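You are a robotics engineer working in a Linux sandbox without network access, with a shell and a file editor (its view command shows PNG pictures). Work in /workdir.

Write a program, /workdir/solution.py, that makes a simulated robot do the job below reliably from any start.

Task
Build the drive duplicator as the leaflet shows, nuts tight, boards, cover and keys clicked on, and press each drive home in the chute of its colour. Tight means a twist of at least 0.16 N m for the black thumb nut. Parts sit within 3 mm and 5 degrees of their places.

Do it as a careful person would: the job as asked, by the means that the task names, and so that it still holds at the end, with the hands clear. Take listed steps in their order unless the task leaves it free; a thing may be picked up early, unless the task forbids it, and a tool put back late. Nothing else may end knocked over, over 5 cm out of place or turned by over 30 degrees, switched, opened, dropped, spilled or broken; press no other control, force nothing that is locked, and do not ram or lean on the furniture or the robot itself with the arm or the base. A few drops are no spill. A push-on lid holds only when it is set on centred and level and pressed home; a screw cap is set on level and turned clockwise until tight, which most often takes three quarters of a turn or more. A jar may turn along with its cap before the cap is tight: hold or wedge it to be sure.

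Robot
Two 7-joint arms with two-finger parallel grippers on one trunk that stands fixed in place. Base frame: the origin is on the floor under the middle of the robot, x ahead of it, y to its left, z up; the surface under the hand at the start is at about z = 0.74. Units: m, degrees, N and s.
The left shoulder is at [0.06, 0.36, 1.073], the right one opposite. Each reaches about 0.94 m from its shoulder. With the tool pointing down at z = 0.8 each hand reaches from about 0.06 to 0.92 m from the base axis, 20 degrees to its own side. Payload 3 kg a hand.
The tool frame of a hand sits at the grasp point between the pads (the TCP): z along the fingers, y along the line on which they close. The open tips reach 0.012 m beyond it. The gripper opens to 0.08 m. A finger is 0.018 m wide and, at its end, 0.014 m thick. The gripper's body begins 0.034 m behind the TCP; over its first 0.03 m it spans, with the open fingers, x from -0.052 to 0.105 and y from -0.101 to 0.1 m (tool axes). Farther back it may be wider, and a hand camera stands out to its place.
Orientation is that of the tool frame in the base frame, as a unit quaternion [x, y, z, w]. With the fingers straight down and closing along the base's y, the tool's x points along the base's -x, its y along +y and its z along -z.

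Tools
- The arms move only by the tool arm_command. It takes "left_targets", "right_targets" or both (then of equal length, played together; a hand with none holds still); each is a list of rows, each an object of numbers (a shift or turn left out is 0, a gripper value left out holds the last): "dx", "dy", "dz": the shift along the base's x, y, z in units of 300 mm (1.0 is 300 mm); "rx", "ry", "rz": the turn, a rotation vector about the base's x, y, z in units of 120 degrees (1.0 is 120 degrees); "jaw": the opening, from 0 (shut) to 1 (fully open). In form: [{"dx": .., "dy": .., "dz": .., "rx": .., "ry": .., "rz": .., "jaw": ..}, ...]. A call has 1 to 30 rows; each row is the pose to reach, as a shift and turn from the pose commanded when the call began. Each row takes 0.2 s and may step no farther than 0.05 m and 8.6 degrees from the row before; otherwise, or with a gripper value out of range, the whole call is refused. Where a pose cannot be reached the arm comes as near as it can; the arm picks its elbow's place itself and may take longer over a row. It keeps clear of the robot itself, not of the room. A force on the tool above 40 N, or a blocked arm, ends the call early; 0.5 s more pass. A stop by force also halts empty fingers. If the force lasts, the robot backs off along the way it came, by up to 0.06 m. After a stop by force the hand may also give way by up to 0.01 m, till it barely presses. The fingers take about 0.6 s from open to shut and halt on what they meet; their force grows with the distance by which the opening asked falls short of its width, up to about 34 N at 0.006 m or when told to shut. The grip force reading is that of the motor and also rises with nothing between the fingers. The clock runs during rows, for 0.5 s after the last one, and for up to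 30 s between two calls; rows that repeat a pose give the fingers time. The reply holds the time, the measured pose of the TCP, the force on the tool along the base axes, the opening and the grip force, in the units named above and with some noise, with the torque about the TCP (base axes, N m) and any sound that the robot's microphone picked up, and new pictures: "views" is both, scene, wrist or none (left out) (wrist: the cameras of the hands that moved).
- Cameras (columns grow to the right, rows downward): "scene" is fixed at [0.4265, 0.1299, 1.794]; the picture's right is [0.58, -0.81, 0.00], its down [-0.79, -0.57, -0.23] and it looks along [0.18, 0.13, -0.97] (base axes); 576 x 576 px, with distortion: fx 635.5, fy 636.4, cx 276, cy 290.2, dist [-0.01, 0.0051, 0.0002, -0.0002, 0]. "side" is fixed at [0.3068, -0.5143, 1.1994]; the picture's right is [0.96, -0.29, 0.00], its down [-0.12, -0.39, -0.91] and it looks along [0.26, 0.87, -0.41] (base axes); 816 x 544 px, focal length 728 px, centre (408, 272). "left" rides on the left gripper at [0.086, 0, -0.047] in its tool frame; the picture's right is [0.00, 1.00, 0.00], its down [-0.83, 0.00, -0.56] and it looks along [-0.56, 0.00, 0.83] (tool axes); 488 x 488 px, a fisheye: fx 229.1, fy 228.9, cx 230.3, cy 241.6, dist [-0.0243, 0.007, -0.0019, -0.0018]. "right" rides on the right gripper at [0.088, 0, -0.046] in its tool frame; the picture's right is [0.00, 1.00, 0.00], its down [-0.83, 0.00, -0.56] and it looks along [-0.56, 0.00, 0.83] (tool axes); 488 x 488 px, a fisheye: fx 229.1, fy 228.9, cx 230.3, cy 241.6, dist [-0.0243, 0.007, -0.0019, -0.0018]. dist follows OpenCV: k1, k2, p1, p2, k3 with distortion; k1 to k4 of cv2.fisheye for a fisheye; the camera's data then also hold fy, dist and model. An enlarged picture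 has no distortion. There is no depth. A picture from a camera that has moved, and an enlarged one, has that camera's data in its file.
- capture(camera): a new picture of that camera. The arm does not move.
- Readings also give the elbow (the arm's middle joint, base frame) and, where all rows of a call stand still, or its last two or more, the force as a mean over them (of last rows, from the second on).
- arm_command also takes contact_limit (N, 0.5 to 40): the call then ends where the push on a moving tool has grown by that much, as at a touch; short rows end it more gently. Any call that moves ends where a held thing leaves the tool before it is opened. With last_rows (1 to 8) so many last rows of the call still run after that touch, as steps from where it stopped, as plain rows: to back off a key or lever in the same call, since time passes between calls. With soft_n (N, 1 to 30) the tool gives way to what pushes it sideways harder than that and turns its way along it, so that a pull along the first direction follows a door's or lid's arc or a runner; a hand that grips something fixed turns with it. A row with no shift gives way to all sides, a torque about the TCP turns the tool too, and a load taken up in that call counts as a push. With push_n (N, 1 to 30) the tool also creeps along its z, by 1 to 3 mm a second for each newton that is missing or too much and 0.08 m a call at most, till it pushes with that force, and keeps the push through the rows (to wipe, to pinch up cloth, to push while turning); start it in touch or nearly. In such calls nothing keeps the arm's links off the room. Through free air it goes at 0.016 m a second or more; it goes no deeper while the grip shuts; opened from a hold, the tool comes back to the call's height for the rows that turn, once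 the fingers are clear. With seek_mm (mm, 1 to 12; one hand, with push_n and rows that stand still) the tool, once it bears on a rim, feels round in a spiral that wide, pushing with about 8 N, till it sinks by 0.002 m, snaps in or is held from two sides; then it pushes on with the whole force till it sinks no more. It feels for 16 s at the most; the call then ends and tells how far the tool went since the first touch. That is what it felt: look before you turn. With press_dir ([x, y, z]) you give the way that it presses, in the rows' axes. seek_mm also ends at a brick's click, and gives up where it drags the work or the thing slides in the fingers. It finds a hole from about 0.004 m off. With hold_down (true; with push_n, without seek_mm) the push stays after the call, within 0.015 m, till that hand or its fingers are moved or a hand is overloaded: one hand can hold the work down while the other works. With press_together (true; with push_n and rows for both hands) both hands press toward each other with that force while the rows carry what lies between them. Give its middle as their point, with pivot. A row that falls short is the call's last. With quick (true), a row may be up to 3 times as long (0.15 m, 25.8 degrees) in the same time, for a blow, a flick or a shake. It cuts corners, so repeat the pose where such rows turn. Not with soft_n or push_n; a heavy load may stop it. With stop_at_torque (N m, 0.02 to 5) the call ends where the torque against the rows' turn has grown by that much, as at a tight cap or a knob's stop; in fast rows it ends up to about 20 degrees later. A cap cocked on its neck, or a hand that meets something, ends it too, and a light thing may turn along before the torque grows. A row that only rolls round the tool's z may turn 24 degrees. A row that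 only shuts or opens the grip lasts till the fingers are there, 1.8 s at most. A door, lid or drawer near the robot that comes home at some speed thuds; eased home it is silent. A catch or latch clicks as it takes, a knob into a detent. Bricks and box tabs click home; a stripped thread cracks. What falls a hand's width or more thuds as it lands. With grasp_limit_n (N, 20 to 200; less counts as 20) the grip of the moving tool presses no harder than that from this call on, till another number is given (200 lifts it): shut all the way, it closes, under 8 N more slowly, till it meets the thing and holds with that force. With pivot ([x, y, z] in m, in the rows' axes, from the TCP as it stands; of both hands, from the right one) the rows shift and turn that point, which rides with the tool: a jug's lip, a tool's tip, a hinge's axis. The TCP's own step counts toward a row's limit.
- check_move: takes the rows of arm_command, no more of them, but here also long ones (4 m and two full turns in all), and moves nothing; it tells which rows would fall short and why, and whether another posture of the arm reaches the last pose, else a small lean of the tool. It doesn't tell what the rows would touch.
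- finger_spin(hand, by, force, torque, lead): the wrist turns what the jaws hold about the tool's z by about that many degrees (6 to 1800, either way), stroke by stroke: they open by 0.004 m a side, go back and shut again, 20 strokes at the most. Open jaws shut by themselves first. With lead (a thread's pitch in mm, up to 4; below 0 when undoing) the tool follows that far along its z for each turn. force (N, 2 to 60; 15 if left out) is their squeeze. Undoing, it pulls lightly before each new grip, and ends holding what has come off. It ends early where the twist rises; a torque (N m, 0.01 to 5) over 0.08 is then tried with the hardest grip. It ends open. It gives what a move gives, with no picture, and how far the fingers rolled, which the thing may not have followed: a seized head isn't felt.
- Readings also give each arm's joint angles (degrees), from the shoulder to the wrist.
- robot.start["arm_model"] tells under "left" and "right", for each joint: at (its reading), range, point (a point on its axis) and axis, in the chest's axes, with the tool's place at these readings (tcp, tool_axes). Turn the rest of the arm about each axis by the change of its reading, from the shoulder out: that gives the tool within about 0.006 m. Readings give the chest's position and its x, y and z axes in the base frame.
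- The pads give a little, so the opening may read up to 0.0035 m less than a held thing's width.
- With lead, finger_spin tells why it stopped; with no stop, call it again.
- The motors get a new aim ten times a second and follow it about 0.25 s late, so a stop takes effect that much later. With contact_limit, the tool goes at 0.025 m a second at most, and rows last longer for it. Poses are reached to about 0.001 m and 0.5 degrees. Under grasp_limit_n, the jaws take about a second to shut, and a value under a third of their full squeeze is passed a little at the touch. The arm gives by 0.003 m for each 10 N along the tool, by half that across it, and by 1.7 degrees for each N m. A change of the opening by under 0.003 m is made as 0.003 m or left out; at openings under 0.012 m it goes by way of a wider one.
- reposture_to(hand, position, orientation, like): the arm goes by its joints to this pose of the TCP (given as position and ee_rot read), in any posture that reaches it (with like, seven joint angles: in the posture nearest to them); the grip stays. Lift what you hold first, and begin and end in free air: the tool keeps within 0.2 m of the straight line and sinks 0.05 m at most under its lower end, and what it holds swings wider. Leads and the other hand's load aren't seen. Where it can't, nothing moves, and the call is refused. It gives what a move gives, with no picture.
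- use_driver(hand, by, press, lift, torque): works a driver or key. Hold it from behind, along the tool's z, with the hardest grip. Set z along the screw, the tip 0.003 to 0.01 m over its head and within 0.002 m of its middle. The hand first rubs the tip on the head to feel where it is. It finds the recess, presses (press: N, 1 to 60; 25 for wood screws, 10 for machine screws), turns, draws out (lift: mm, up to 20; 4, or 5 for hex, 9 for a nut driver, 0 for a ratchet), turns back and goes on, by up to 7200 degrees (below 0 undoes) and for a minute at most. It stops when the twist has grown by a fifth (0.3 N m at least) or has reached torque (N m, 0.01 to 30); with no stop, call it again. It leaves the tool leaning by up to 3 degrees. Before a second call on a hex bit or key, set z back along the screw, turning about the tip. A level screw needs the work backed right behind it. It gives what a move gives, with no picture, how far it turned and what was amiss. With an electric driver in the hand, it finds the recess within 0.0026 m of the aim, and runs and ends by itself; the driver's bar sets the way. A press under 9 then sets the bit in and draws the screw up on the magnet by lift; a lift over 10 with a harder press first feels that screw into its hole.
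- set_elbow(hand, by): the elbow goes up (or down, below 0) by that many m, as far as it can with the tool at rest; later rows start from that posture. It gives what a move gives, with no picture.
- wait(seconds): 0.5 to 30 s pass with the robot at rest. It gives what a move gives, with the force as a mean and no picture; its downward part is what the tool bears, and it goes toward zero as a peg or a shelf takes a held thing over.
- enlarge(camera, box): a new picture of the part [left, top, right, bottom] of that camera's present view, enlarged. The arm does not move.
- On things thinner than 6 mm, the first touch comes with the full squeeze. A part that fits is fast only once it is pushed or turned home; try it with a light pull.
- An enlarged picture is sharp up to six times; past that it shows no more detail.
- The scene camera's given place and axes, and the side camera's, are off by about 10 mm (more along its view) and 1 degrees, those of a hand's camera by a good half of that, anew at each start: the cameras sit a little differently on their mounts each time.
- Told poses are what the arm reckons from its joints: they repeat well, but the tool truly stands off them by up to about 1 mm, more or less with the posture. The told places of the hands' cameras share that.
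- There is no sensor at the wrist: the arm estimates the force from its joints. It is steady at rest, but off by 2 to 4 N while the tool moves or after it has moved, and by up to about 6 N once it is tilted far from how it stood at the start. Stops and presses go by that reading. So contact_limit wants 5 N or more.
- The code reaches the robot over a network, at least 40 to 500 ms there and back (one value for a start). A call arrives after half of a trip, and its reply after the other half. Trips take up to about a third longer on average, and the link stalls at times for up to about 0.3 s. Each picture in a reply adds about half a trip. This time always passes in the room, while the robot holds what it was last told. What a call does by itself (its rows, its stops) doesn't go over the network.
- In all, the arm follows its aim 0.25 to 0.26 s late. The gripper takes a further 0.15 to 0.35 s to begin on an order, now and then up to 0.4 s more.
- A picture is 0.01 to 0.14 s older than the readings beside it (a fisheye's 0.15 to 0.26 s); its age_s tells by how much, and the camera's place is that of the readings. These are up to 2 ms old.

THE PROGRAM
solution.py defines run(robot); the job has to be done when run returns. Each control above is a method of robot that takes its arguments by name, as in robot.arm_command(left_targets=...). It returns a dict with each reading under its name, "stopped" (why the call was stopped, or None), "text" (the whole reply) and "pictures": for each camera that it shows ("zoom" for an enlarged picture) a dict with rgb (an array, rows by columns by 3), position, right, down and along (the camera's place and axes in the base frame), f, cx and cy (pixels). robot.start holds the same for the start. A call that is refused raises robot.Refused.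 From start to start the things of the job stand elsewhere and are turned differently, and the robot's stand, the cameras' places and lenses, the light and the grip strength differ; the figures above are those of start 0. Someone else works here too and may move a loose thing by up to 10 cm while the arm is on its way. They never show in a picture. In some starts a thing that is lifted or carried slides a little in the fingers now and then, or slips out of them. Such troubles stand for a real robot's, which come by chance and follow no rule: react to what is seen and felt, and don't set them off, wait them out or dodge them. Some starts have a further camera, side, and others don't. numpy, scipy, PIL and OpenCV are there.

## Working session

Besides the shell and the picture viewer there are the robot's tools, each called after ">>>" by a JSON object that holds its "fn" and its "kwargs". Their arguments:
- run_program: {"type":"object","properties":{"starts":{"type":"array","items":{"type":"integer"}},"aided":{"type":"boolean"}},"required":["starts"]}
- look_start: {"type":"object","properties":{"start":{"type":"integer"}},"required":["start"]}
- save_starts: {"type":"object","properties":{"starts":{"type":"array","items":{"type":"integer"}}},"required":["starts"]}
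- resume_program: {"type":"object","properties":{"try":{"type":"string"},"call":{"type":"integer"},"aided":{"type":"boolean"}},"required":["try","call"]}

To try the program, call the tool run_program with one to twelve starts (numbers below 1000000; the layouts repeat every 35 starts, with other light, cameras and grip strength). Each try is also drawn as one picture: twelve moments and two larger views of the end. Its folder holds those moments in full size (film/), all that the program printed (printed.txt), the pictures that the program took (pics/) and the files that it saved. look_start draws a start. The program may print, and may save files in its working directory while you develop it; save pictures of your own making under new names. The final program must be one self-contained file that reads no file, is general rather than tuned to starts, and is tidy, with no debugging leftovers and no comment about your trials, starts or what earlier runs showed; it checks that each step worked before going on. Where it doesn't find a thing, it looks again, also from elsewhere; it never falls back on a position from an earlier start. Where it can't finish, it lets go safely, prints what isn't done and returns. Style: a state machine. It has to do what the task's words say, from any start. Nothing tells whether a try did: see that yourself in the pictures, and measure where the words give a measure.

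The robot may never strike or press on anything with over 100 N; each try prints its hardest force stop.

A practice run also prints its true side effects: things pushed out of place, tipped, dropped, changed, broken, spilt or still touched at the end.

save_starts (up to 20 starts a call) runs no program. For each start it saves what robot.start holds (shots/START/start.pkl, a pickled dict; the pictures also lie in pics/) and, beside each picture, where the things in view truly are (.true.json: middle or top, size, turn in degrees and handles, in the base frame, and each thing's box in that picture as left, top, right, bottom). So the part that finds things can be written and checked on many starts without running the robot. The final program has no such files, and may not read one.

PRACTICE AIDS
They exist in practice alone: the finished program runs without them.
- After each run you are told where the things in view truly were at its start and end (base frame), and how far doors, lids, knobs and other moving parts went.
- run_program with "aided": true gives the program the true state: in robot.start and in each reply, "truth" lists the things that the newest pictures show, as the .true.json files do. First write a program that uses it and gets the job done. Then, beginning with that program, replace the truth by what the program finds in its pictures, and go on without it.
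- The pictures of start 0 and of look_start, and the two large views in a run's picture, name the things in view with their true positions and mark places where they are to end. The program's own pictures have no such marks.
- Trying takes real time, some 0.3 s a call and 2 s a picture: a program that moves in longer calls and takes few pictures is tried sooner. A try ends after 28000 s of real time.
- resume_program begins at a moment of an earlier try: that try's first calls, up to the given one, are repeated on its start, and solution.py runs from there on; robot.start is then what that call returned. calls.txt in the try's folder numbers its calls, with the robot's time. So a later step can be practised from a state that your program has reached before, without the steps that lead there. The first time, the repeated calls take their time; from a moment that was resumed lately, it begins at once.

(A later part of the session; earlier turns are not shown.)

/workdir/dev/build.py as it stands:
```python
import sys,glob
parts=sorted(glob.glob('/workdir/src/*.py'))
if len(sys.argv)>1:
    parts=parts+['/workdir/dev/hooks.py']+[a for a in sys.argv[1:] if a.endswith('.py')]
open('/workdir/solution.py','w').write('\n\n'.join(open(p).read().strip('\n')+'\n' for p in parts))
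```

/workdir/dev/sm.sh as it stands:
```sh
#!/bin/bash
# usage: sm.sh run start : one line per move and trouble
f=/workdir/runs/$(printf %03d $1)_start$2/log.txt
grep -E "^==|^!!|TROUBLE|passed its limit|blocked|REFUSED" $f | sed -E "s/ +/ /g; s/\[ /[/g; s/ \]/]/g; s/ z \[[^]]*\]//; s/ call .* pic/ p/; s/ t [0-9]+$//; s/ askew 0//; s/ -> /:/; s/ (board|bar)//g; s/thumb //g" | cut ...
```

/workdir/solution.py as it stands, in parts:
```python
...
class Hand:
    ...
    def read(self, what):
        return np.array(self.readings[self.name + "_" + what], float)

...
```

```bash
cd /workdir && cat src/i_cell.py && python3 dev/build.py dev/e0.py && python3 -c "import ast;ast.parse(open('solution.py').read())"
```

```text
# ---------------------------------------------------------------- the table, and the hands' ways over it

TALLEST = 0.16
PARKS = {"left": (0.25, 0.38, 1.22), "right": (0.25, -0.48, 1.18)}
STATIONS = {"left": ((0.45, 0.36), (0.62, 0.2), (0.78, 0.38)), "right": ((0.45, -0.05), (0.76, 0.1), (0.74, -0.16))}
CORNERS = np.array([(0.22, -0.4), (1.05, 0.7)])
SEATS = [seat for step in LEAFLET for seat in step]
HOVER, SLACK = 55 * MM, 5 * MM
NEAR_EDGE, REACH = 0.335, 0.925
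RELAY_COST, ASIDE_COST, MOST_RELAYS = 7, 25, 3
RACK = Solid(rectangle(-63, 63, -26, 26), -4, 27)


class Station:
    """Pictures taken from one place above the table: enlarged ones, and whole ones from a little way apart."""

    def __init__(self, hand, steps):
        hand.settle()
        self.hand, self.wholes = hand, [hand.capture()]
        below = self.wholes[0].project(self.wholes[0].T[:3, 3] - UP)
        self.zooms = [hand.enlarge(below + (x, y), 57) for x in (-100, 0, 100) for y in (-100, 0, 100)]
        start = hand.aim
        for step in steps:
            hand.move(shifted(start, step))
            hand.settle()
            self.wholes.append(hand.capture())


class Cell:
    """What is known of the table. Until it has been surveyed, the hands stay high and away from the wall."""

    def __init__(self, robot):
        readings = dict(robot.start)
        self.hands = [Hand(robot, name, readings) for name in HANDS]
        self.base, self.things, self.mishaps, self.refreshes = None, [], [], 0
        self.clutter, self.wall, self.slack, self.surveyed = NO_POINTS, 0.545, 0.0, False

    def seated(self):
        return [thing for thing in self.things if thing.seat]

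    def loose(self):
        return [thing for thing in self.things if not thing.seat and all(hand.thing is not thing for hand in self.hands)]

    def wanted(self, seats):
        return [thing for thing in self.loose() if any(thing.kind.part is seat.kind for seat in seats)]

    def assembly(self):
        """The base with all that is seated on it, as one shape. Edges that are faint or can shift don't count."""
        shape, faint = Shape(), [CLAMP, NUT] + [CONNECTOR] * any(thing.kind.shape is CHUTE for thing in self.seated())
        shape.add(BASE.shape, np.eye(4))
        for thing in self.seated():
            shape.add(thing.kind.shape, inv(self.base.T) @ thing.T, 0.4 * (thing.kind not in faint))
        return shape.done()

    def move_base(self, T):
        for thing in self.seated():
            thing.T = T @ inv(self.base.T) @ thing.T
        self.base.T = T

    def obstacles(self, without=None):
        if not self.surveyed:
            return Obstacles(NO_POINTS, TABLE + TALLEST, self.wall)
        skins = [apply(thing.T, thing.kind.shape.skin) for thing in self.things + [self.base] if thing is not without]
        return Obstacles(np.vstack(skins + [self.clutter]), TABLE, self.wall, self.slack)

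    def screens(self, thing):
        """The things near this one, which may hide some of it."""
        return [(other.kind.shape, other.T, 0.5 * MM) for other in self.things
                if other is not thing and np.linalg.norm(other.T[:3, 3] - thing.T[:3, 3]) < 0.2]

    # ---- ways

    def travel(self, hand, q):
        """Takes a hand to the posture q, with the other one out of its way."""
        for other in self.hands:
            if other is not hand:
                self.park(other)
        self.follow(hand, q)

    def go_over(self, hand, T, q):
        """Takes a hand to the pose T, in a posture like q, or to as far above it as there is ample room."""
        poses = [shifted(T, rise * MM * UP) for rise in range(0, 70, 10)]
        postures, ends = hand.arm.solve(poses, q)
        obstacles = self.obstacles(hand.thing)
        rooms = [min(AMPLE_ROOM, obstacles.hand(above, hand.width, hand.load)) for above in poses]
        self.travel(hand, postures[np.argmax(np.where(ends > 2, rooms, -1))])

    def park(self, hand):
        spot = pose(PARKS[hand.name], DOWN)
        if np.linalg.norm(hand.pose[:3, 3] - spot[:3, 3]) > 0.03:
            self.follow(hand, hand.arm.solve(spot)[0][0])

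    def follow(self, hand, q):
        postures = route(hand.arm, hand.posture, q, self.obstacles(hand.thing), hand.width, hand.load)
        if not postures:
            raise Trouble(f"no clear way was found for the {hand.name} arm")
        for posture in postures:
            stopped = hand.swing(posture)
            if stopped:
                raise Trouble(f"the {hand.name} arm stopped on its way: {stopped}")

    def viewpoints(self, hand, target, distance, pitch, tilt):
        """Postures, the easiest first, in which the camera is that far from target and tilt degrees off its upright."""
        yaws = np.arange(-180, 180, 20)
        poses = [pose(target + distance * rot_z(yaw) @ rot_y(-tilt) @ UP - R @ hand.mount[:3, 3], R)
                 for yaw, R in ((yaw, tool_down(yaw, pitch)) for yaw in yaws)]
        postures, ends = hand.arm.solve(poses)
        obstacles = self.obstacles(hand.thing)
        cost = np.abs(postures[:, 4]) - np.minimum(ends, 40)
        return [postures[i] for i in np.argsort(cost) if ends[i] > 12 and abs(postures[i, 4]) < 70
                and way_room(hand.arm, [postures[i]] * 2, obstacles, OPEN, None) > 15 * MM]

    # ---- looking over the table

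    def overview(self, spots, steps=()):
        """Stations above these spots (hand, place), as far as they can be reached."""
        stations = []
        for hand, spot in spots:
            postures = self.viewpoints(hand, np.r_[spot, TABLE], 0.4, -20, 0)
            if postures:
                self.travel(hand, postures[0])
                if hand.width < 0.9 * OPEN and not hand.thing:
                    hand.move(OPEN)
                stations.append(Station(hand, [np.multiply(step, (1, hand.arm.side, 1)) for step in steps]))
        return stations

    def all_spots(self):
        return [(hand, spot) for hand in self.hands for spot in STATIONS[hand.name]]

    def orbit(self, hand):
        """Sets of pictures of the base from all round it."""
        sets, target = [], apply(self.base.T, BASE.shape.middle)
        rounds = [sorted(self.viewpoints(hand, target, 0.31, pitch, tilt), key=lambda q: q[6])
                  for pitch, tilt in ((-20, 0), (5, 25))]
        postures = [found[i] for found in rounds if found for i in {0, len(found) // 2, len(found) - 1}]
        for q in sorted(postures, key=lambda q: q[6]):
            self.travel(hand, q)
            hand.settle()
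            sets.append(hand.look(apply(self.base.T, BASE.shape.corners), 15 * MM, 150))
        return sets

    def tune(self, hand, stations):
        """Learns the mount and the colours of a hand's camera from the base, and corrects its pictures."""
        sets, own = self.orbit(hand), [station for station in stations if station.hand is hand]
        fix, T, support = calibrate(sets, [station.wholes[0] for station in own], self.base.T)
        if support < 0.5:
            raise Trouble(f"the {hand.name} camera did not make out the base")
        hand.fix, self.base.T = fix, T
        for view in sum(sets + [station.wholes + station.zooms for station in own], []):
            view.T = view.told @ fix
        plate = [colours(view, BASE, BASE.paints[0], T) for view in sum(sets, [])]
        hand.grey = hand.grey + np.median(np.vstack([tones for tones in plate if tones is not None] or [[0, 0, 0]]), 0)
        for station in own:
            for view in station.zooms:
                view.grey = hand.grey

    def missing(self):
        kinds = [seat.kind for seat in SEATS]
        for thing in self.things:
            kinds.remove(thing.kind.part)
        return kinds

    def gather(self, stations, spot=None):
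        """Seeks the missing parts in these stations' pictures.

        Parts that were lost near spot may have fallen over, or onto something else, and get a close look."""
        sets, wanted, sightings, known = [station.zooms for station in stations], self.missing(), [], len(self.things)
        kinds = list(dict.fromkeys(wanted)) + [lie for lie in LIES if lie.part in wanted and spot is not None]
        for shape in dict.fromkeys(kind.shape for kind in kinds):
            for score, kind, T in search(sets, [kind for kind in kinds if kind.shape is shape], *CORNERS):
                if min(np.linalg.norm((hand.arm.shoulder - T[:3, 3])[:2]) for hand in self.hands) < REACH:
                    sightings.append((score - (0 if spot is None else np.linalg.norm(T[:2, 3] - spot)), kind, T))
        for perched in (False,) if spot is None else (False, True) * 2:
            shapes = [part.shape for part in self.missing()]
            taken = [thing for thing in self.things + [self.base] if not perched or thing.kind.part.shape in shapes]
            for thing in choose(sightings, self.missing(), taken):
                sightings = [(score, kind, T) for score, kind, T in sightings
                             if kind.part is not thing.kind.part or np.linalg.norm((T - thing.T)[:2, 3]) > 0.01]
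                if spot is None or thing.kind.shape is DRIVE or self.examine(thing):
                    self.things.append(thing)
        wholes = [station.wholes[0] for station in stations]
        for drive in [thing for thing in self.things[known:] if thing.kind.shape is DRIVE]:
            if label_lead(wholes, drive, [thing for thing in self.things if thing is not drive]) < 0:
                drive.T = drive.T @ place(yaw=180)

    def examine(self, thing):
        """Looks at a part from close by and from several sides, to tell how it lies. Gives whether it is there."""
        part, corners, sets = thing.kind.part, apply(thing.T, thing.kind.shape.corners), []
        views = ((hand, self.viewpoints(hand, thing.T[:3, 3], 0.22 + np.ptp(corners, axis=0).max() / 3, 0, 30))
                 for hand in self.hands if not hand.thing)
        hand, postures = max(views, key=lambda found: len(found[1]))
        if len(postures) < 2:
            return True
        for q in sorted(postures, key=lambda q: q[6])[::max(1, (len(postures) - 1) // 2)][:3]:
            self.travel(hand, q)
            hand.move(OPEN)
            hand.settle()
            sets.append(hand.look(corners, 25 * MM))
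        forms = [(*locate(sets, kind, thing.T[:2, 3]), kind) for kind in [part] + LIES if kind.part is part]
        score, T, thing.kind = max(forms, key=lambda found: found[0])
        twins = [other for other in self.things if other is not thing and other.kind.part.shape is part.shape]
        if score < 0.42 or any(overlap(thing.kind, T, other.kind, other.T) for other in twins):
            return False
        thing.T, thing.perched = T, not alike(BASE, T, grounded(part.shape, T), 2.5 * MM, 3)
        return True

    def survey(self):
        """Finds the base, the parts, the wall and whatever else stands on the table."""
        stations = self.overview(self.all_spots(), [(0, -0.045, 0), (-0.045, 0, 0)])
        bases = choose(search([station.zooms for station in stations], [BASE], *CORNERS, 1), [BASE])
        if not bases:
            raise Trouble("the base was not found")
        self.base, self.things = bases[0], []
        for hand in self.hands[::-1]:
            self.tune(hand, stations)
        self.gather(stations)
        clouds = [stereo(station.wholes, self.things + [self.base]) for station in stations]
        racks = [apply(thing.T, RACK.skin()) for thing in self.things if thing.kind.shape is DRIVE]
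        self.clutter = np.vstack([columns(clouds, self.things + [self.base])] + racks)
        edge = left_edge([view for station in stations for view in station.wholes])
        self.wall, self.surveyed = edge + 0.028 if edge else self.wall, True

    def confirm(self, stations):
        """Finds the base anew in these stations' pictures, and forgets the loose things that have left their places."""
        sets = [station.zooms for station in stations]

        def covered(thing):
            return any(np.linalg.norm((views[0].T - thing.T)[:2, 3]) < 0.22 for views in sets)

        if covered(self.base):
            whole = Kind(BASE.name, self.assembly(), 7, BASE.paints)
            poses = [self.base.T] + [T @ place(yaw=half) for views in sets for half in HALF for T in
                                     candidates(views, BASE, TABLE, self.base.T[:2, 3] - 0.13, self.base.T[:2, 3] + 0.13, 1)]
            score, T = max((appraise(sets, whole, T) for T in poses if angle_between(T, self.base.T) < 100),
                           key=lambda found: found[0])
            if score > 0.3:
                self.move_base(T)
        for thing in [thing for thing in self.loose() if covered(thing) and not thing.perched]:
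            score, thing.T = appraise(sets, thing.kind, thing.T)
            if score < 0.35:
                self.things.remove(thing)

    def refresh(self, spot):
        """Looks again round this spot, and over the whole table if something is missing; each time from new places."""
        self.refreshes += 1
        hand, stations = self.hands[0 if spot[1] > 0.1 else 1], []
        near, aside = np.clip(spot, (0.42, -0.2), (0.8, self.wall - 0.2)), rot_z(137 * self.refreshes)[:2, 0] * 0.04
        for spots in ([(hand, near), (hand, near - (0.09, 0.06 * hand.arm.side))], self.all_spots()):
            stations += self.overview([(hand, aside + at) for hand, at in spots])
            self.confirm(stations)
            self.gather(stations, spot)
            if not self.missing():
                break

    # ---- choosing a grip

    def approaches(self, thing, T, rise, picking=False, grips=None, turns=None):
        """Each hand's ways to a thing, were it at the pose T."""
        obstacles = self.obstacles(thing)
        if picking:
            points = np.vstack([obstacles.points, apply(T, thing.kind.shape.skin)])
            obstacles = Obstacles(points, TABLE, self.wall, self.slack)
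        places = [T @ place(yaw=turn) for turn in turns or thing.kind.turns]
        return [Approach(hand, grips or thing.kind.grips, places, obstacles, rise, picking, self.mishaps)
                for hand in self.hands]

    def free_places(self, thing):
        """For each of a few spots with room for this thing and the fingers, the poses in which it could lie there.

        Low parts go where both hands reach. A drive goes near the robot, as far from all else as can be."""
        radius = np.linalg.norm(thing.kind.shape.corners[:, :2], axis=1).max()
        grid = np.stack(np.meshgrid(np.arange(NEAR_EDGE + radius, 0.78, 0.02), np.arange(-0.4, self.wall - 0.12, 0.02)),
                        -1).reshape(-1, 2)
        room = cKDTree(self.obstacles(thing).points[:, :2]).query(grid)[0] - radius
        near, enough = ((0.35, -0.1), 0.11) if thing.kind.shape is DRIVE else ((0.5, 0.12), 0.045)
        order = np.argsort(np.linalg.norm(grid - near, axis=1) - 8 * np.minimum(room, enough))
        spots = []
        for i in order[room[order] > 5 * MM]:
            if len(spots) < 6 and all(np.linalg.norm(grid[i] - spot) > 0.07 for spot in spots):
                spots.append(grid[i])
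        yaws = {1: range(0, 360, 45), 2: range(0, 180, 30)}.get(1 if thing.kind in LIES else len(thing.kind.turns), [0])
        return [[pose((*spot, TABLE), rot_z(yaw)) for yaw in yaws] for spot in spots]

    def relay(self, thing, picks, puts, bar):
        """The first of two moves, together cheaper than bar, that take a thing to its seat by way of a free spot."""
        best = None
        if not cheapest(thing, picks, picks, bar) or not cheapest(thing, puts, puts, bar):
            return None
        for places in self.free_places(thing):
            for T in places:
                second = cheapest(thing, self.approaches(thing, T, HOVER, True), puts, bar - RELAY_COST)
                first = second and cheapest(thing, picks, self.approaches(thing, T, 20 * MM),
                                            bar - RELAY_COST - second.cost)
                if first:
                    best, bar = first, RELAY_COST + first.cost + second.cost
            if best:
                best.cost = bar
                break
        return best

    def seatings(self, thing, seat):
        """Each hand's ways to set a thing into a seat. A nut is turned with the hand upright, from a fixed start."""
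        puts = self.approaches(thing, shifted(self.base.T @ seat.T, seat.rest * UP), seat.entry - seat.rest + 10 * MM,
                               turns=HALF if seat.kind is NUT else None)
        for put in puts:
            put.costs[[grip.askew and seat.kind.shape is not DRIVE for grip in put.grips]] = np.inf
            put.costs[1:] += np.inf if seat.kind is NUT else 0
        return puts

    def fitting(self, seats):
        """The best next move toward filling one of these seats: its cost, its plan, and the seat if it ends there."""
        best, pairs = (np.inf, None, None), []
        for seat in seats:
            for thing in self.loose():
                if thing.kind is seat.kind:
                    pairs.append((thing, self.approaches(thing, thing.T, HOVER, True), self.seatings(thing, seat)))
                    plan = cheapest(*pairs[-1], best[0])
                    best = (plan.cost, plan, seat) if plan else best
        for thing, picks, puts in pairs:
            plan = best[0] > RELAY_COST + 2 and thing.relays < MOST_RELAYS and self.relay(thing, picks, puts, best[0])
            best = (plan.cost, plan, None) if plan else best
        for thing in self.wanted(seats):
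            plan = not best[1] and thing.kind in LIES and (self.aside(thing, thing.kind.righted) or self.aside(thing))
            best = (plan.cost, plan, None) if plan else best
        return best

    def aside(self, thing, tilt=np.eye(4)):
        """The plan that takes a thing to a free spot and sets it down with this tilt, or None."""
        picks = self.approaches(thing, thing.T, HOVER, True)
        for places in self.free_places(thing):
            puts = [Approach(hand, thing.kind.grips, [T @ tilt for T in places], self.obstacles(thing), 20 * MM, False, [])
                    for hand in self.hands]
            plan = cheapest(thing, picks, puts)
            if plan:
                return plan
        return None

    def plan(self, seats):
        """The next move and the seat in which it ends, if any.

        Things that block the way are set aside first. Where room is too short even so, the margins are cut."""
        cost, plan, seat = self.fitting(seats)
        wanted = self.wanted(seats)
        others = [thing for thing in self.loose() if thing not in wanted and thing.relays < MOST_RELAYS]
        drives = [thing for thing in others if thing.kind.shape is DRIVE]
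        near = [thing for thing in others if not plan and thing not in drives
                and any(np.linalg.norm((thing.T - part.T)[:2, 3]) < 0.1 for part in wanted)]
        if wanted and cost > ASIDE_COST:
            for blockers in [[thing] for thing in drives] + [drives] * (len(drives) > 1) + [[thing] for thing in near]:
                trial = copy.copy(self)
                trial.things = [thing for thing in self.things if thing not in blockers]
                if trial.fitting(seats)[0] < cost - ASIDE_COST:
                    plans = [found for found in map(self.aside, blockers) if found]
                    if plans:
                        return min(plans, key=lambda found: found.cost), None
        if wanted and not plan and not self.slack:
            trial = copy.copy(self)
            trial.slack = SLACK
            return trial.plan(seats)
        return plan, seat
```

>>> {"fn": "run_program", "kwargs": {"starts": [16,18,19,21,24,25,26], "aided": true}}

```text
start 16: the program ran to its end; ended at 2961 s after 2408 calls; force stops 1, the hardest at 40 N; side effects: none; picture: runs/026_start16/film.png
truly, at the start (base frame, m): duplicator base middle [0.63, 0.17, 0.759], turned -99.0 degrees; orange drive chute middle [0.755, 0.152, 0.766], turned -90.0 degrees; teal drive chute middle [0.817, 0.174, 0.766], turned -94.0 degrees; clamp bar middle [0.729, 0.354, 0.747], turned 4.0 degrees; clamp bar middle [0.773, 0.47, 0.747], turned -160.0 degrees; connector board middle [0.47, -0.005, 0.747], turned -84.0 degrees; target drive middle [0.739, -0.06, 0.817], turned -87.0 degrees; connector board middle [0.411, 0.143, 0.747], turned -19.0 degrees; source drive middle [0.791, -0.057, 0.817], turned -87.0 degrees; black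 thumb nut middle [0.703, -0.178, 0.746], turned 120.0 degrees; black thumb nut middle [0.521, -0.068, 0.746], turned -144.0 degrees; switch board middle [0.438, 0.231, 0.751], turned 168.0 degrees; display module middle [0.477, 0.33, 0.748], turned -109.0 degrees; switch cover middle [0.616, 0.419, 0.748], turned -91.0 degrees; white key cap middle [0.693, 0.383, 0.746], turned -179.0 degrees; red key cap middle [0.652, 0.324, 0.746], turned 76.0 degrees
truly, at the end (base frame, m): duplicator base middle [0.629, 0.169, 0.759], turned -99.0 degrees; orange drive chute middle [0.634, 0.169, 0.776], turned -99.0 degrees; teal drive chute middle [0.677, 0.161, 0.776], turned 81.0 degrees; clamp bar middle [0.669, 0.252, 0.758], turned -100.0 degrees; clamp bar middle [0.642, 0.078, 0.758], turned 79.0 degrees; connector board middle [0.634, 0.169, 0.757], turned -99.0 degrees; target drive middle [0.642, 0.013, 0.773], turned 126.0 degrees; connector board middle [0.678, 0.162, 0.757], turned -99.0 degrees; source drive middle [0.678, 0.162, 0.832], turned -99.0 degrees; black thumb nut middle [0.642, 0.078, 0.772], turned -50.0 degrees; black thumb nut middle [0.67, 0.252, 0.772], turned -175.0 degrees; switch board middle [0.583, 0.177, 0.761], turned -99.0 degrees; display module middle [0.588, 0.21, 0.767], turned -99.0 degrees; switch cover middle [0.583, 0.177, 0.758], turned -99.0 degrees; white key cap middle [0.582, 0.175, 0.773], turned 37.0 degrees; red key cap middle [0.579, 0.151, 0.773], turned 67.0 degrees
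Stopped: no way was found to fit the orange drive
Not done: orange drive

start 18: the program ran to its end; ended at 1492 s after 937 calls; force stops 0; side effects: none; picture: runs/026_start18/film.png
truly, at the start (base frame, m): duplicator base middle [0.615, 0.162, 0.759], turned -90.0 degrees; orange drive chute middle [0.745, 0.154, 0.766], turned -83.0 degrees; teal drive chute middle [0.814, 0.155, 0.766], turned -89.0 degrees; clamp bar middle [0.75, 0.308, 0.747], turned -9.0 degrees; clamp bar middle [0.77, 0.449, 0.747], turned 50.0 degrees; connector board middle [0.572, -0.05, 0.747], turned -106.0 degrees; target drive middle [0.737, -0.033, 0.817], turned -104.0 degrees; connector board middle [0.446, -0.091, 0.747], turned 174.0 degrees; source drive middle [0.787, -0.046, 0.817], turned -104.0 degrees; black thumb nut middle [0.639, -0.041, 0.746], turned 118.0 degrees; black thumb nut middle [0.449, -0.018, 0.746], turned -60.0 degrees; switch board middle [0.617, 0.337, 0.751], turned -10.0 degrees; display module middle [0.608, 0.412, 0.748], turned -90.0 degrees; switch cover middle [0.496, 0.453, 0.748], turned 83.0 degrees; white key cap middle [0.731, 0.37, 0.746], turned -152.0 degrees; red key cap middle [0.459, 0.128, 0.746], turned 160.0 degrees
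truly, at the end (base frame, m): duplicator base middle [0.615, 0.162, 0.759], turned -90.0 degrees; orange drive chute middle [0.619, 0.162, 0.776], turned -90.0 degrees; teal drive chute middle [0.664, 0.162, 0.776], turned -90.0 degrees; clamp bar middle [0.642, 0.25, 0.758], turned -91.0 degrees; clamp bar middle [0.642, 0.074, 0.758], turned 88.0 degrees; connector board middle [0.62, 0.162, 0.757], turned -90.0 degrees; target drive middle [0.62, 0.162, 0.832], turned -90.0 degrees; connector board middle [0.664, 0.162, 0.757], turned -90.0 degrees; source drive middle [0.664, 0.162, 0.832], turned -90.0 degrees; black thumb nut middle [0.642, 0.25, 0.772], turned -48.0 degrees; black thumb nut middle [0.641, 0.074, 0.772], turned 154.0 degrees; switch board middle [0.568, 0.162, 0.761], turned -90.0 degrees; display module middle [0.568, 0.196, 0.767], turned -90.0 degrees; switch cover middle [0.568, 0.162, 0.758], turned -90.0 degrees; white key cap middle [0.568, 0.16, 0.773], turned -107.0 degrees; red key cap middle [0.568, 0.136, 0.773], turned 87.0 degrees

start 19: the program ran to its end; ended at 1599 s after 1097 calls; force stops 0; side effects: none; picture: runs/026_start19/film.png
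truly, at the start (base frame, m): duplicator base middle [0.644, 0.121, 0.759], turned -92.0 degrees; orange drive chute middle [0.792, 0.095, 0.766], turned -94.0 degrees; teal drive chute middle [0.862, 0.083, 0.766], turned -89.0 degrees; clamp bar middle [0.846, 0.341, 0.747], turned -131.0 degrees; clamp bar middle [0.843, 0.44, 0.747], turned 95.0 degrees; connector board middle [0.628, -0.102, 0.747], turned -158.0 degrees; target drive middle [0.806, -0.1, 0.817], turned -93.0 degrees; connector board middle [0.491, -0.036, 0.747], turned 109.0 degrees; source drive middle [0.858, -0.103, 0.817], turned -93.0 degrees; black thumb nut middle [0.71, -0.178, 0.746], turned -21.0 degrees; black thumb nut middle [0.746, -0.049, 0.746], turned 136.0 degrees; switch board middle [0.499, 0.3, 0.751], turned -136.0 degrees; display module middle [0.836, 0.233, 0.748], turned 162.0 degrees; switch cover middle [0.667, 0.275, 0.748], turned -175.0 degrees; white key cap middle [0.522, 0.154, 0.746], turned -84.0 degrees; red key cap middle [0.627, 0.359, 0.746], turned -162.0 degrees
truly, at the end (base frame, m): duplicator base middle [0.637, 0.116, 0.759], turned -90.0 degrees; orange drive chute middle [0.642, 0.116, 0.776], turned -90.0 degrees; teal drive chute middle [0.687, 0.115, 0.776], turned 90.0 degrees; clamp bar middle [0.664, 0.028, 0.758], turned -94.0 degrees; clamp bar middle [0.665, 0.204, 0.758], turned -94.0 degrees; connector board middle [0.642, 0.116, 0.757], turned -90.0 degrees; target drive middle [0.642, 0.116, 0.832], turned -90.0 degrees; connector board middle [0.686, 0.115, 0.757], turned -90.0 degrees; source drive middle [0.686, 0.115, 0.832], turned -90.0 degrees; black thumb nut middle [0.664, 0.028, 0.772], turned -13.0 degrees;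 black thumb nut middle [0.665, 0.204, 0.772], turned -9.0 degrees; switch board middle [0.59, 0.116, 0.761], turned -90.0 degrees; display module middle [0.59, 0.15, 0.767], turned 90.0 degrees; switch cover middle [0.59, 0.116, 0.758], turned -90.0 degrees; white key cap middle [0.59, 0.114, 0.773], turned -129.0 degrees; red key cap middle [0.59, 0.09, 0.773], turned -42.0 degrees

start 21: the program ran to its end; ended at 1795 s after 1045 calls; force stops 0; side effects: none; picture: runs/026_start21/film.png
truly, at the start (base frame, m): duplicator base middle [0.604, 0.163, 0.759], turned -9.0 degrees; orange drive chute middle [0.754, 0.15, 0.766], turned -91.0 degrees; teal drive chute middle [0.822, 0.16, 0.766], turned -96.0 degrees; clamp bar middle [0.692, 0.335, 0.747], turned -99.0 degrees; clamp bar middle [0.752, 0.392, 0.747], turned -63.0 degrees; connector board middle [0.39, 0.049, 0.747], turned -165.0 degrees; target drive middle [0.775, -0.042, 0.817], turned -85.0 degrees; connector board middle [0.645, -0.032, 0.747], turned -159.0 degrees; source drive middle [0.827, -0.037, 0.817], turned -85.0 degrees; black thumb nut middle [0.698, -0.124, 0.746], turned -56.0 degrees; black thumb nut middle [0.52, -0.082, 0.746], turned -57.0 degrees; switch board middle [0.542, 0.374, 0.751], turned -107.0 degrees; display module middle [0.468, 0.343, 0.748], turned -66.0 degrees; switch cover middle [0.61, 0.372, 0.748], turned -90.0 degrees; white key cap middle [0.741, 0.494, 0.746], turned 122.0 degrees; red key cap middle [0.715, 0.278, 0.746], turned -102.0 degrees
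truly, at the end (base frame, m): duplicator base middle [0.604, 0.163, 0.759], turned -9.0 degrees; orange drive chute middle [0.604, 0.168, 0.776], turned -9.0 degrees; teal drive chute middle [0.611, 0.212, 0.776], turned 171.0 degrees; clamp bar middle [0.696, 0.176, 0.758], turned -10.0 degrees; clamp bar middle [0.521, 0.203, 0.758], turned 171.0 degrees; connector board middle [0.611, 0.211, 0.757], turned -9.0 degrees; target drive middle [0.605, 0.168, 0.832], turned -9.0 degrees; connector board middle [0.605, 0.168, 0.757], turned -9.0 degrees; source drive middle [0.611, 0.211, 0.832], turned -9.0 degrees; black thumb nut middle [0.521, 0.203, 0.772], turned -147.0 degrees; black thumb nut middle [0.695, 0.176, 0.772], turned -95.0 degrees; switch board middle [0.597, 0.116, 0.761], turned -9.0 degrees; display module middle [0.563, 0.122, 0.767], turned -9.0 degrees; switch cover middle [0.597, 0.116, 0.758], turned -9.0 degrees; white key cap middle [0.599, 0.116, 0.773], turned 158.0 degrees; red key cap middle [0.623, 0.113, 0.773], turned -36.0 degrees

start 24: the program ran to its end; ended at 1475 s after 1018 calls; force stops 0; side effects: none; picture: runs/026_start24/film.png
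truly, at the start (base frame, m): duplicator base middle [0.612, 0.228, 0.759], turned -97.0 degrees; orange drive chute middle [0.755, 0.194, 0.766], turned -86.0 degrees; teal drive chute middle [0.817, 0.194, 0.766], turned -92.0 degrees; clamp bar middle [0.763, 0.371, 0.747], turned -86.0 degrees; clamp bar middle [0.666, 0.373, 0.747], turned -90.0 degrees; connector board middle [0.536, 0.027, 0.747], turned -13.0 degrees; target drive middle [0.762, 0.007, 0.817], turned -86.0 degrees; connector board middle [0.465, 0.21, 0.747], turned -103.0 degrees; source drive middle [0.814, 0.01, 0.817], turned -86.0 degrees; black thumb nut middle [0.699, 0.03, 0.746], turned -64.0 degrees; black thumb nut middle [0.692, -0.04, 0.746], turned 169.0 degrees; switch board middle [0.561, 0.564, 0.751], turned 149.0 degrees; display module middle [0.664, 0.429, 0.748], turned 65.0 degrees; switch cover middle [0.337, 0.346, 0.748], turned -78.0 degrees; white key cap middle [0.507, 0.372, 0.746], turned 2.0 degrees; red key cap middle [0.547, 0.483, 0.746], turned -13.0 degrees
truly, at the end (base frame, m): duplicator base middle [0.611, 0.228, 0.759], turned -96.0 degrees; orange drive chute middle [0.616, 0.227, 0.776], turned -96.0 degrees; teal drive chute middle [0.66, 0.222, 0.776], turned -96.0 degrees; clamp bar middle [0.648, 0.312, 0.758], turned -98.0 degrees; clamp bar middle [0.629, 0.137, 0.758], turned -99.0 degrees; connector board middle [0.616, 0.227, 0.757], turned -96.0 degrees; target drive middle [0.616, 0.227, 0.832], turned -96.0 degrees; connector board middle [0.66, 0.222, 0.757], turned -96.0 degrees; source drive middle [0.66, 0.222, 0.832], turned -96.0 degrees; black thumb nut middle [0.628, 0.137, 0.772], turned 103.0 degrees; black thumb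 nut middle [0.648, 0.312, 0.772], turned -71.0 degrees; switch board middle [0.564, 0.233, 0.761], turned -96.0 degrees; display module middle [0.568, 0.267, 0.767], turned -96.0 degrees; switch cover middle [0.564, 0.233, 0.758], turned -96.0 degrees; white key cap middle [0.564, 0.231, 0.773], turned -52.0 degrees; red key cap middle [0.562, 0.207, 0.773], turned -48.0 degrees

start 25: the program ran to its end; ended at 1340 s after 944 calls; force stops 0; side effects: none; picture: runs/026_start25/film.png
truly, at the start (base frame, m): duplicator base middle [0.6, 0.088, 0.759], turned -87.0 degrees; orange drive chute middle [0.755, 0.102, 0.766], turned -90.0 degrees; teal drive chute middle [0.822, 0.128, 0.766], turned -89.0 degrees; clamp bar middle [0.798, 0.361, 0.747], turned 155.0 degrees; clamp bar middle [0.402, 0.305, 0.747], turned -154.0 degrees; connector board middle [0.484, -0.155, 0.747], turned -174.0 degrees; target drive middle [0.745, -0.089, 0.817], turned -78.0 degrees; connector board middle [0.393, 0.034, 0.747], turned -28.0 degrees; source drive middle [0.796, -0.077, 0.817], turned -78.0 degrees; black thumb nut middle [0.728, 0.313, 0.746], turned -126.0 degrees; black thumb nut middle [0.83, -0.201, 0.746], turned -17.0 degrees; switch board middle [0.481, 0.44, 0.751], turned -124.0 degrees; display module middle [0.596, 0.401, 0.748], turned -67.0 degrees; switch cover middle [0.63, 0.297, 0.748], turned -131.0 degrees; white key cap middle [0.478, 0.198, 0.746], turned -87.0 degrees; red key cap middle [0.465, 0.159, 0.746], turned 107.0 degrees
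truly, at the end (base frame, m): duplicator base middle [0.599, 0.089, 0.759], turned -87.0 degrees; orange drive chute middle [0.604, 0.089, 0.776], turned -88.0 degrees; teal drive chute middle [0.648, 0.09, 0.776], turned -88.0 degrees; clamp bar middle [0.623, 0.178, 0.758], turned 91.0 degrees; clamp bar middle [0.63, 0.002, 0.758], turned -89.0 degrees; connector board middle [0.648, 0.091, 0.757], turned -87.0 degrees; target drive middle [0.604, 0.089, 0.832], turned -87.0 degrees; connector board middle [0.604, 0.089, 0.757], turned -87.0 degrees; source drive middle [0.648, 0.091, 0.832], turned -87.0 degrees; black thumb nut middle [0.623, 0.178, 0.772], turned 144.0 degrees; black thumb nut middle [0.63, 0.002, 0.772], turned -72.0 degrees; switch board middle [0.553, 0.086, 0.761], turned -88.0 degrees; display module middle [0.551, 0.12, 0.767], turned -88.0 degrees; switch cover middle [0.553, 0.086, 0.758], turned -87.0 degrees; white key cap middle [0.553, 0.084, 0.773], turned -40.0 degrees; red key cap middle [0.554, 0.06, 0.773], turned 112.0 degrees

start 26: the program ran to its end; ended at 1522 s after 1066 calls; force stops 0; side effects: none; picture: runs/026_start26/film.png
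truly, at the start (base frame, m): duplicator base middle [0.659, 0.169, 0.759], turned -90.0 degrees; orange drive chute middle [0.792, 0.204, 0.766], turned -84.0 degrees; teal drive chute middle [0.882, 0.156, 0.766], turned -90.0 degrees; clamp bar middle [0.83, 0.358, 0.747], turned -107.0 degrees; clamp bar middle [0.425, 0.242, 0.747], turned 65.0 degrees; connector board middle [0.658, -0.13, 0.747], turned -174.0 degrees; target drive middle [0.772, -0.126, 0.817], turned -58.0 degrees; connector board middle [0.425, 0.053, 0.747], turned -3.0 degrees; source drive middle [0.817, -0.098, 0.817], turned -58.0 degrees; black thumb nut middle [0.486, 0.144, 0.746], turned 141.0 degrees; black thumb nut middle [0.585, -0.047, 0.746], turned -50.0 degrees; switch board middle [0.543, 0.342, 0.751], turned 160.0 degrees; display module middle [0.73, 0.379, 0.748], turned 28.0 degrees; switch cover middle [0.624, 0.43, 0.748], turned -166.0 degrees; white key cap middle [0.723, 0.325, 0.746], turned -82.0 degrees; red key cap middle [0.679, 0.036, 0.746], turned -87.0 degrees
truly, at the end (base frame, m): duplicator base middle [0.658, 0.168, 0.759], turned -90.0 degrees; orange drive chute middle [0.663, 0.169, 0.776], turned -90.0 degrees; teal drive chute middle [0.707, 0.168, 0.776], turned 90.0 degrees; clamp bar middle [0.685, 0.256, 0.758], turned -91.0 degrees; clamp bar middle [0.685, 0.081, 0.758], turned 87.0 degrees; connector board middle [0.707, 0.169, 0.757], turned -90.0 degrees; target drive middle [0.663, 0.168, 0.832], turned -90.0 degrees; connector board middle [0.663, 0.168, 0.757], turned -90.0 degrees; source drive middle [0.707, 0.169, 0.832], turned -90.0 degrees; black thumb nut middle [0.686, 0.081, 0.772], turned 69.0 degrees; black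 thumb nut middle [0.685, 0.257, 0.772], turned -68.0 degrees; switch board middle [0.611, 0.168, 0.761], turned -90.0 degrees; display module middle [0.611, 0.202, 0.767], turned 90.0 degrees; switch cover middle [0.611, 0.168, 0.758], turned -90.0 degrees; white key cap middle [0.611, 0.166, 0.773], turned -69.0 degrees; red key cap middle [0.611, 0.142, 0.773], turned -73.0 degrees
Not right: the right thumb nut did not come tight
```

```bash
cd /workdir
dev/sm.sh 26 16 130
```

```text
== connector:front connector left cost 1.15 w 26.00 at [2. 0. 15.] p 105
== connector:rear connector left cost 1.80 w 26.00 at [0. 0. 14.] p 116
== orange chute:orange chute left cost 0.78 w 4.00 at [0. -16. 50.] p 130
 #276 304.6 l arm_ {'contact_limit': 7.0} [619.1 169.7 800.7] F [2.1 0. 1.9] w3.2 g33 STOP: stopped in row 6 (left hand): the forc
== teal chute:teal chute left cost 1.63 w 4.00 at [0. 16. 50.] p 148
== clamp:left clamp left cost 2.01 w 64.00 at [0. 0. 19.] p 162
== clamp:right clamp left cost 2.02 w 64.00 at [0. 0. 19.] p 168
== nut:left nut left cost 0.27 w 23.50 at [0. 0. 14.] p 179
== orange drive:spot left cost 0.98 w 26.00 at [-2. 0. 139.] p 185
== nut:spot right cost 7.68 w 23.50 at [-2. 0. 15.] p 188
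== nut:right nut right cost 0.28 w 23.50 at [0. 0. 14.] p 190
== switch:switch right cost 3.94 w 52.60 at [26. -2. 28.] p 200
== display:display left cost 1.12 w 18.00 at [0. 0. 20.] p 218
== cover:cover left cost 7.90 w 39.00 at [68. 0. 16.] p 234
!! TROUBLE in pick : the cover did not come up
!! examine cover [615. 416.] 255:True cover z1.3 t0 y-91 true [(0, -90.0, 8)] 18s
!! after recover: [('switch cover', [616, 419, 748], -90.0, 0)] missing []
== cover:cover left cost 10.87 w 39.00 at [68. 0. 16.] p 258
== red key:red key left cost 0.72 w 15.00 at [0. 0. 14.] p 270
== white key:white key left cost 0.72 w 15.00 at [0. 0. 14.] p 281
== yellow key:yellow key left cost 0.75 w 15.00 at [0. 0. 14.] p 297
== orange drive:orange drive left cost 0.28 w 26.00 at [0. 0. 138.] p 315
!! TROUBLE in pick : the orange drive did not come up
!! after recover: [('target drive', [389, -95, 813], -179.0, 0)] missing []
== orange drive:orange drive left cost 0.30 w 26.00 at [0. 0. 138.] p 336
!! TROUBLE in insert : the orange drive did not go into its place
!! after recover: [('target drive', [630, 156, 940], 79.0, 6), ('target drive', [614, 196, 1002], 0.0, 20), ('target drive', [610,
== orange drive:orange drive left cost 0.56 w 26.00 at [-2. 0. 139.] p 380
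!! TROUBLE in carry : the left arm stopped on its way: stopped (left hand): the held thing left the tool; the commanded pose is no
!! after recover: [('target drive', [640, 14, 774], 128.0, 90)] missing ['orange drive']
== teal drive:teal drive right cost 0.66 w 26.00 at [2. -0. 139.] p 461
!! TROUBLE in choose : no way was found to fit the orange drive
!! after recover: [('target drive', [642, 13, 773], 126.0, 90)] missing ['orange drive']
!! TROUBLE in choose : no way was found to fit the orange drive
!! after recover: [('target drive', [642, 13, 773], 126.0, 90)] missing ['orange drive']
!! TROUBLE in choose : no way was found to fit the orange drive
!! after recover: [('target drive', [642, 13, 773], 126.0, 90)] missing ['orange drive']
!! TROUBLE in choose : no way was found to fit the orange drive
!! after recover: [('target drive', [642, 13, 773], 126.0, 90)] missing ['orange drive']
!! TROUBLE in choose : no way was found to fit the orange drive
!! after recover: [('target drive', [642, 13, 773], 126.0, 90)] missing ['orange drive']
!! TROUBLE in choose : no way was found to fit the orange drive
!! after recover: [('target drive', [642, 13, 773], 126.0, 90)] missing ['orange drive']
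!! TROUBLE in choose : no way was found to fit the orange drive
!! after recover: [('target drive', [642, 13, 773], 126.0, 90)] missing ['orange drive']
!! TROUBLE in choose : no way was found to fit the orange drive
!! after recover: [('target drive', [642, 13, 773], 126.0, 90)] missing ['orange drive']
!! TROUBLE in choose : no way was found to fit the orange drive
!! after recover: [('target drive', [642, 13, 773], 126.0, 90)] missing ['orange drive']
!! TROUBLE in choose : no way was found to fit the orange drive
!! after recover: [('target drive', [642, 13, 773], 126.0, 90)] missing ['orange drive']
!! TROUBLE in choose : no way was found to fit the orange drive
!! after recover: [('target drive', [642, 13, 773], 126.0, 90)] missing ['orange drive']
```

```bash
cd /workdir && grep -n -E "spin" runs/026_start26/log.txt | cut -c1-200; for s in 18 19 21 24 25 26; do echo "-- $s"; dev/sm.sh 26 $s 150 | grep -v "^=="; done
```

```text
245:  spin 2148 36 held 0.00 tw 0.280 lag 0.00 [-90.0] [(-90.0, 0.751), (-36.0, 0.766)]
246:  spin 2184 36 held 0.00 tw 0.090 lag 0.00 [-90.0] [(-91.0, 0.751), (-59.0, 0.766)]
247:  spin 2220 36 held 0.00 tw 0.250 lag 0.00 [-90.0] [(-91.0, 0.751), (-67.0, 0.766)]
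248:  spin 2256 36 held 0.00 tw 0.130 lag 0.00 [-90.0] [(-91.0, 0.751), (-69.0, 0.766)]
275:  spin 2148 36 held 0.00 tw 0.170 lag 0.00 [-90.0] [(89.0, 0.751), (106.0, 0.766)]
276:  spin 2184 36 held 0.00 tw 0.270 lag 0.00 [-90.0] [(89.0, 0.751), (77.0, 0.766)]
277:  spin 2220 36 held 0.00 tw 0.150 lag 0.00 [-90.0] [(89.0, 0.751), (73.0, 0.766)]
278:  spin 2256 36 held 0.00 tw 0.070 lag 0.00 [-90.0] [(88.0, 0.751), (73.0, 0.766)]
279:  spin 2292 36 held 0.00 tw 0.070 lag 0.00 [-90.0] [(88.0, 0.751), (72.0, 0.766)]
280:  spin 2328 36 held 0.00 tw 0.010 lag 0.00 [-90.0] [(88.0, 0.751), (72.0, 0.766)]
281:  spin 2364 36 held 0.00 tw 0.030 lag 0.00 [-90.0] [(88.0, 0.751), (72.0, 0.766)]
282:  spin 2400 36 held 0.00 tw 0.120 lag 0.00 [-90.0] [(88.0, 0.751), (71.0, 0.766)]
283:  spin 2436 36 held 0.00 tw -0.020 lag 0.00 [-90.0] [(88.0, 0.751), (71.0, 0.766)]
284:  spin 2472 36 held 0.00 tw 0.000 lag 0.00 [-90.0] [(88.0, 0.751), (71.0, 0.766)]
285:  spin 2508 36 held 0.00 tw 0.070 lag 0.00 [-90.0] [(87.0, 0.751), (71.0, 0.766)]
286:  spin 2544 36 held 0.00 tw 0.000 lag 0.00 [-90.0] [(87.0, 0.751), (71.0, 0.766)]
287:  spin 2580 36 held 0.00 tw -0.030 lag 0.00 [-90.0] [(87.0, 0.751), (71.0, 0.766)]
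288:  spin 2616 36 held 0.00 tw 0.140 lag 0.00 [-90.0] [(87.0, 0.751), (70.0, 0.766)]
289:  spin 2652 36 held 0.00 tw -0.060 lag 0.00 [-90.0] [(87.0, 0.751), (70.0, 0.766)]
290:  spin 2688 36 held 0.00 tw -0.040 lag 0.00 [-90.0] [(87.0, 0.751), (70.0, 0.766)]
291:  spin 2724 36 held 0.00 tw 0.110 lag 0.00 [-90.0] [(87.0, 0.751), (70.0, 0.766)]
292:  spin 2760 36 held 0.00 tw -0.090 lag 0.00 [-90.0] [(87.0, 0.751), (70.0, 0.766)]
293:  spin 2796 36 held 0.00 tw -0.070 lag 0.00 [-90.0] [(87.0, 0.751), (70.0, 0.766)]
294:  spin 2832 36 held 0.00 tw 0.160 lag 0.00 [-90.0] [(87.0, 0.751), (69.0, 0.766)]
295:  spin 2868 36 held 0.00 tw -0.020 lag 0.00 [-90.0] [(87.0, 0.751), (69.0, 0.766)]
-- 18
-- 19
!! TROUBLE in align : the base is not where it was
!! after recover: [('red key cap', [590, 90, 839], -161.0, 2), ('red key cap', [419, 235, 1025], -94.0, 1), ('red key cap', [250, 380, 1211], -27.0, 0
-- 21
!! TROUBLE in sight : the connector is not where it was
!! examine connector [402. 132.] 144:True connector z-0.2 t0 y-164 true [(0, -164.0, 7)] 22s
!! after recover: [('connector', [403, 133, 747], -164.0, 0), ('connector', [605, 168, 757], -9.0, 0)] missing []
 REFUSED reposture_to reposture_to was refused: it found no way there; nothing moved
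!! TROUBLE in carry : reposture_to was refused: it found no way there; nothing moved
!! after recover: [('source drive', [720, 87, 976], -47.0, 0), ('source drive', [466, 243, 1062], -24.0, 20), ('source drive', [209, 380, 1158], 0.0, 
-- 24
-- 25
-- 26
!! TROUBLE in align : the teal drive does not sit right in the fingers
!! after recover: [('source drive', [707, 172, 1027], -90.0, 0), ('source drive', [662, 203, 1047], -180.0, 47), ('source drive', [604, 136, 1011], -2
```

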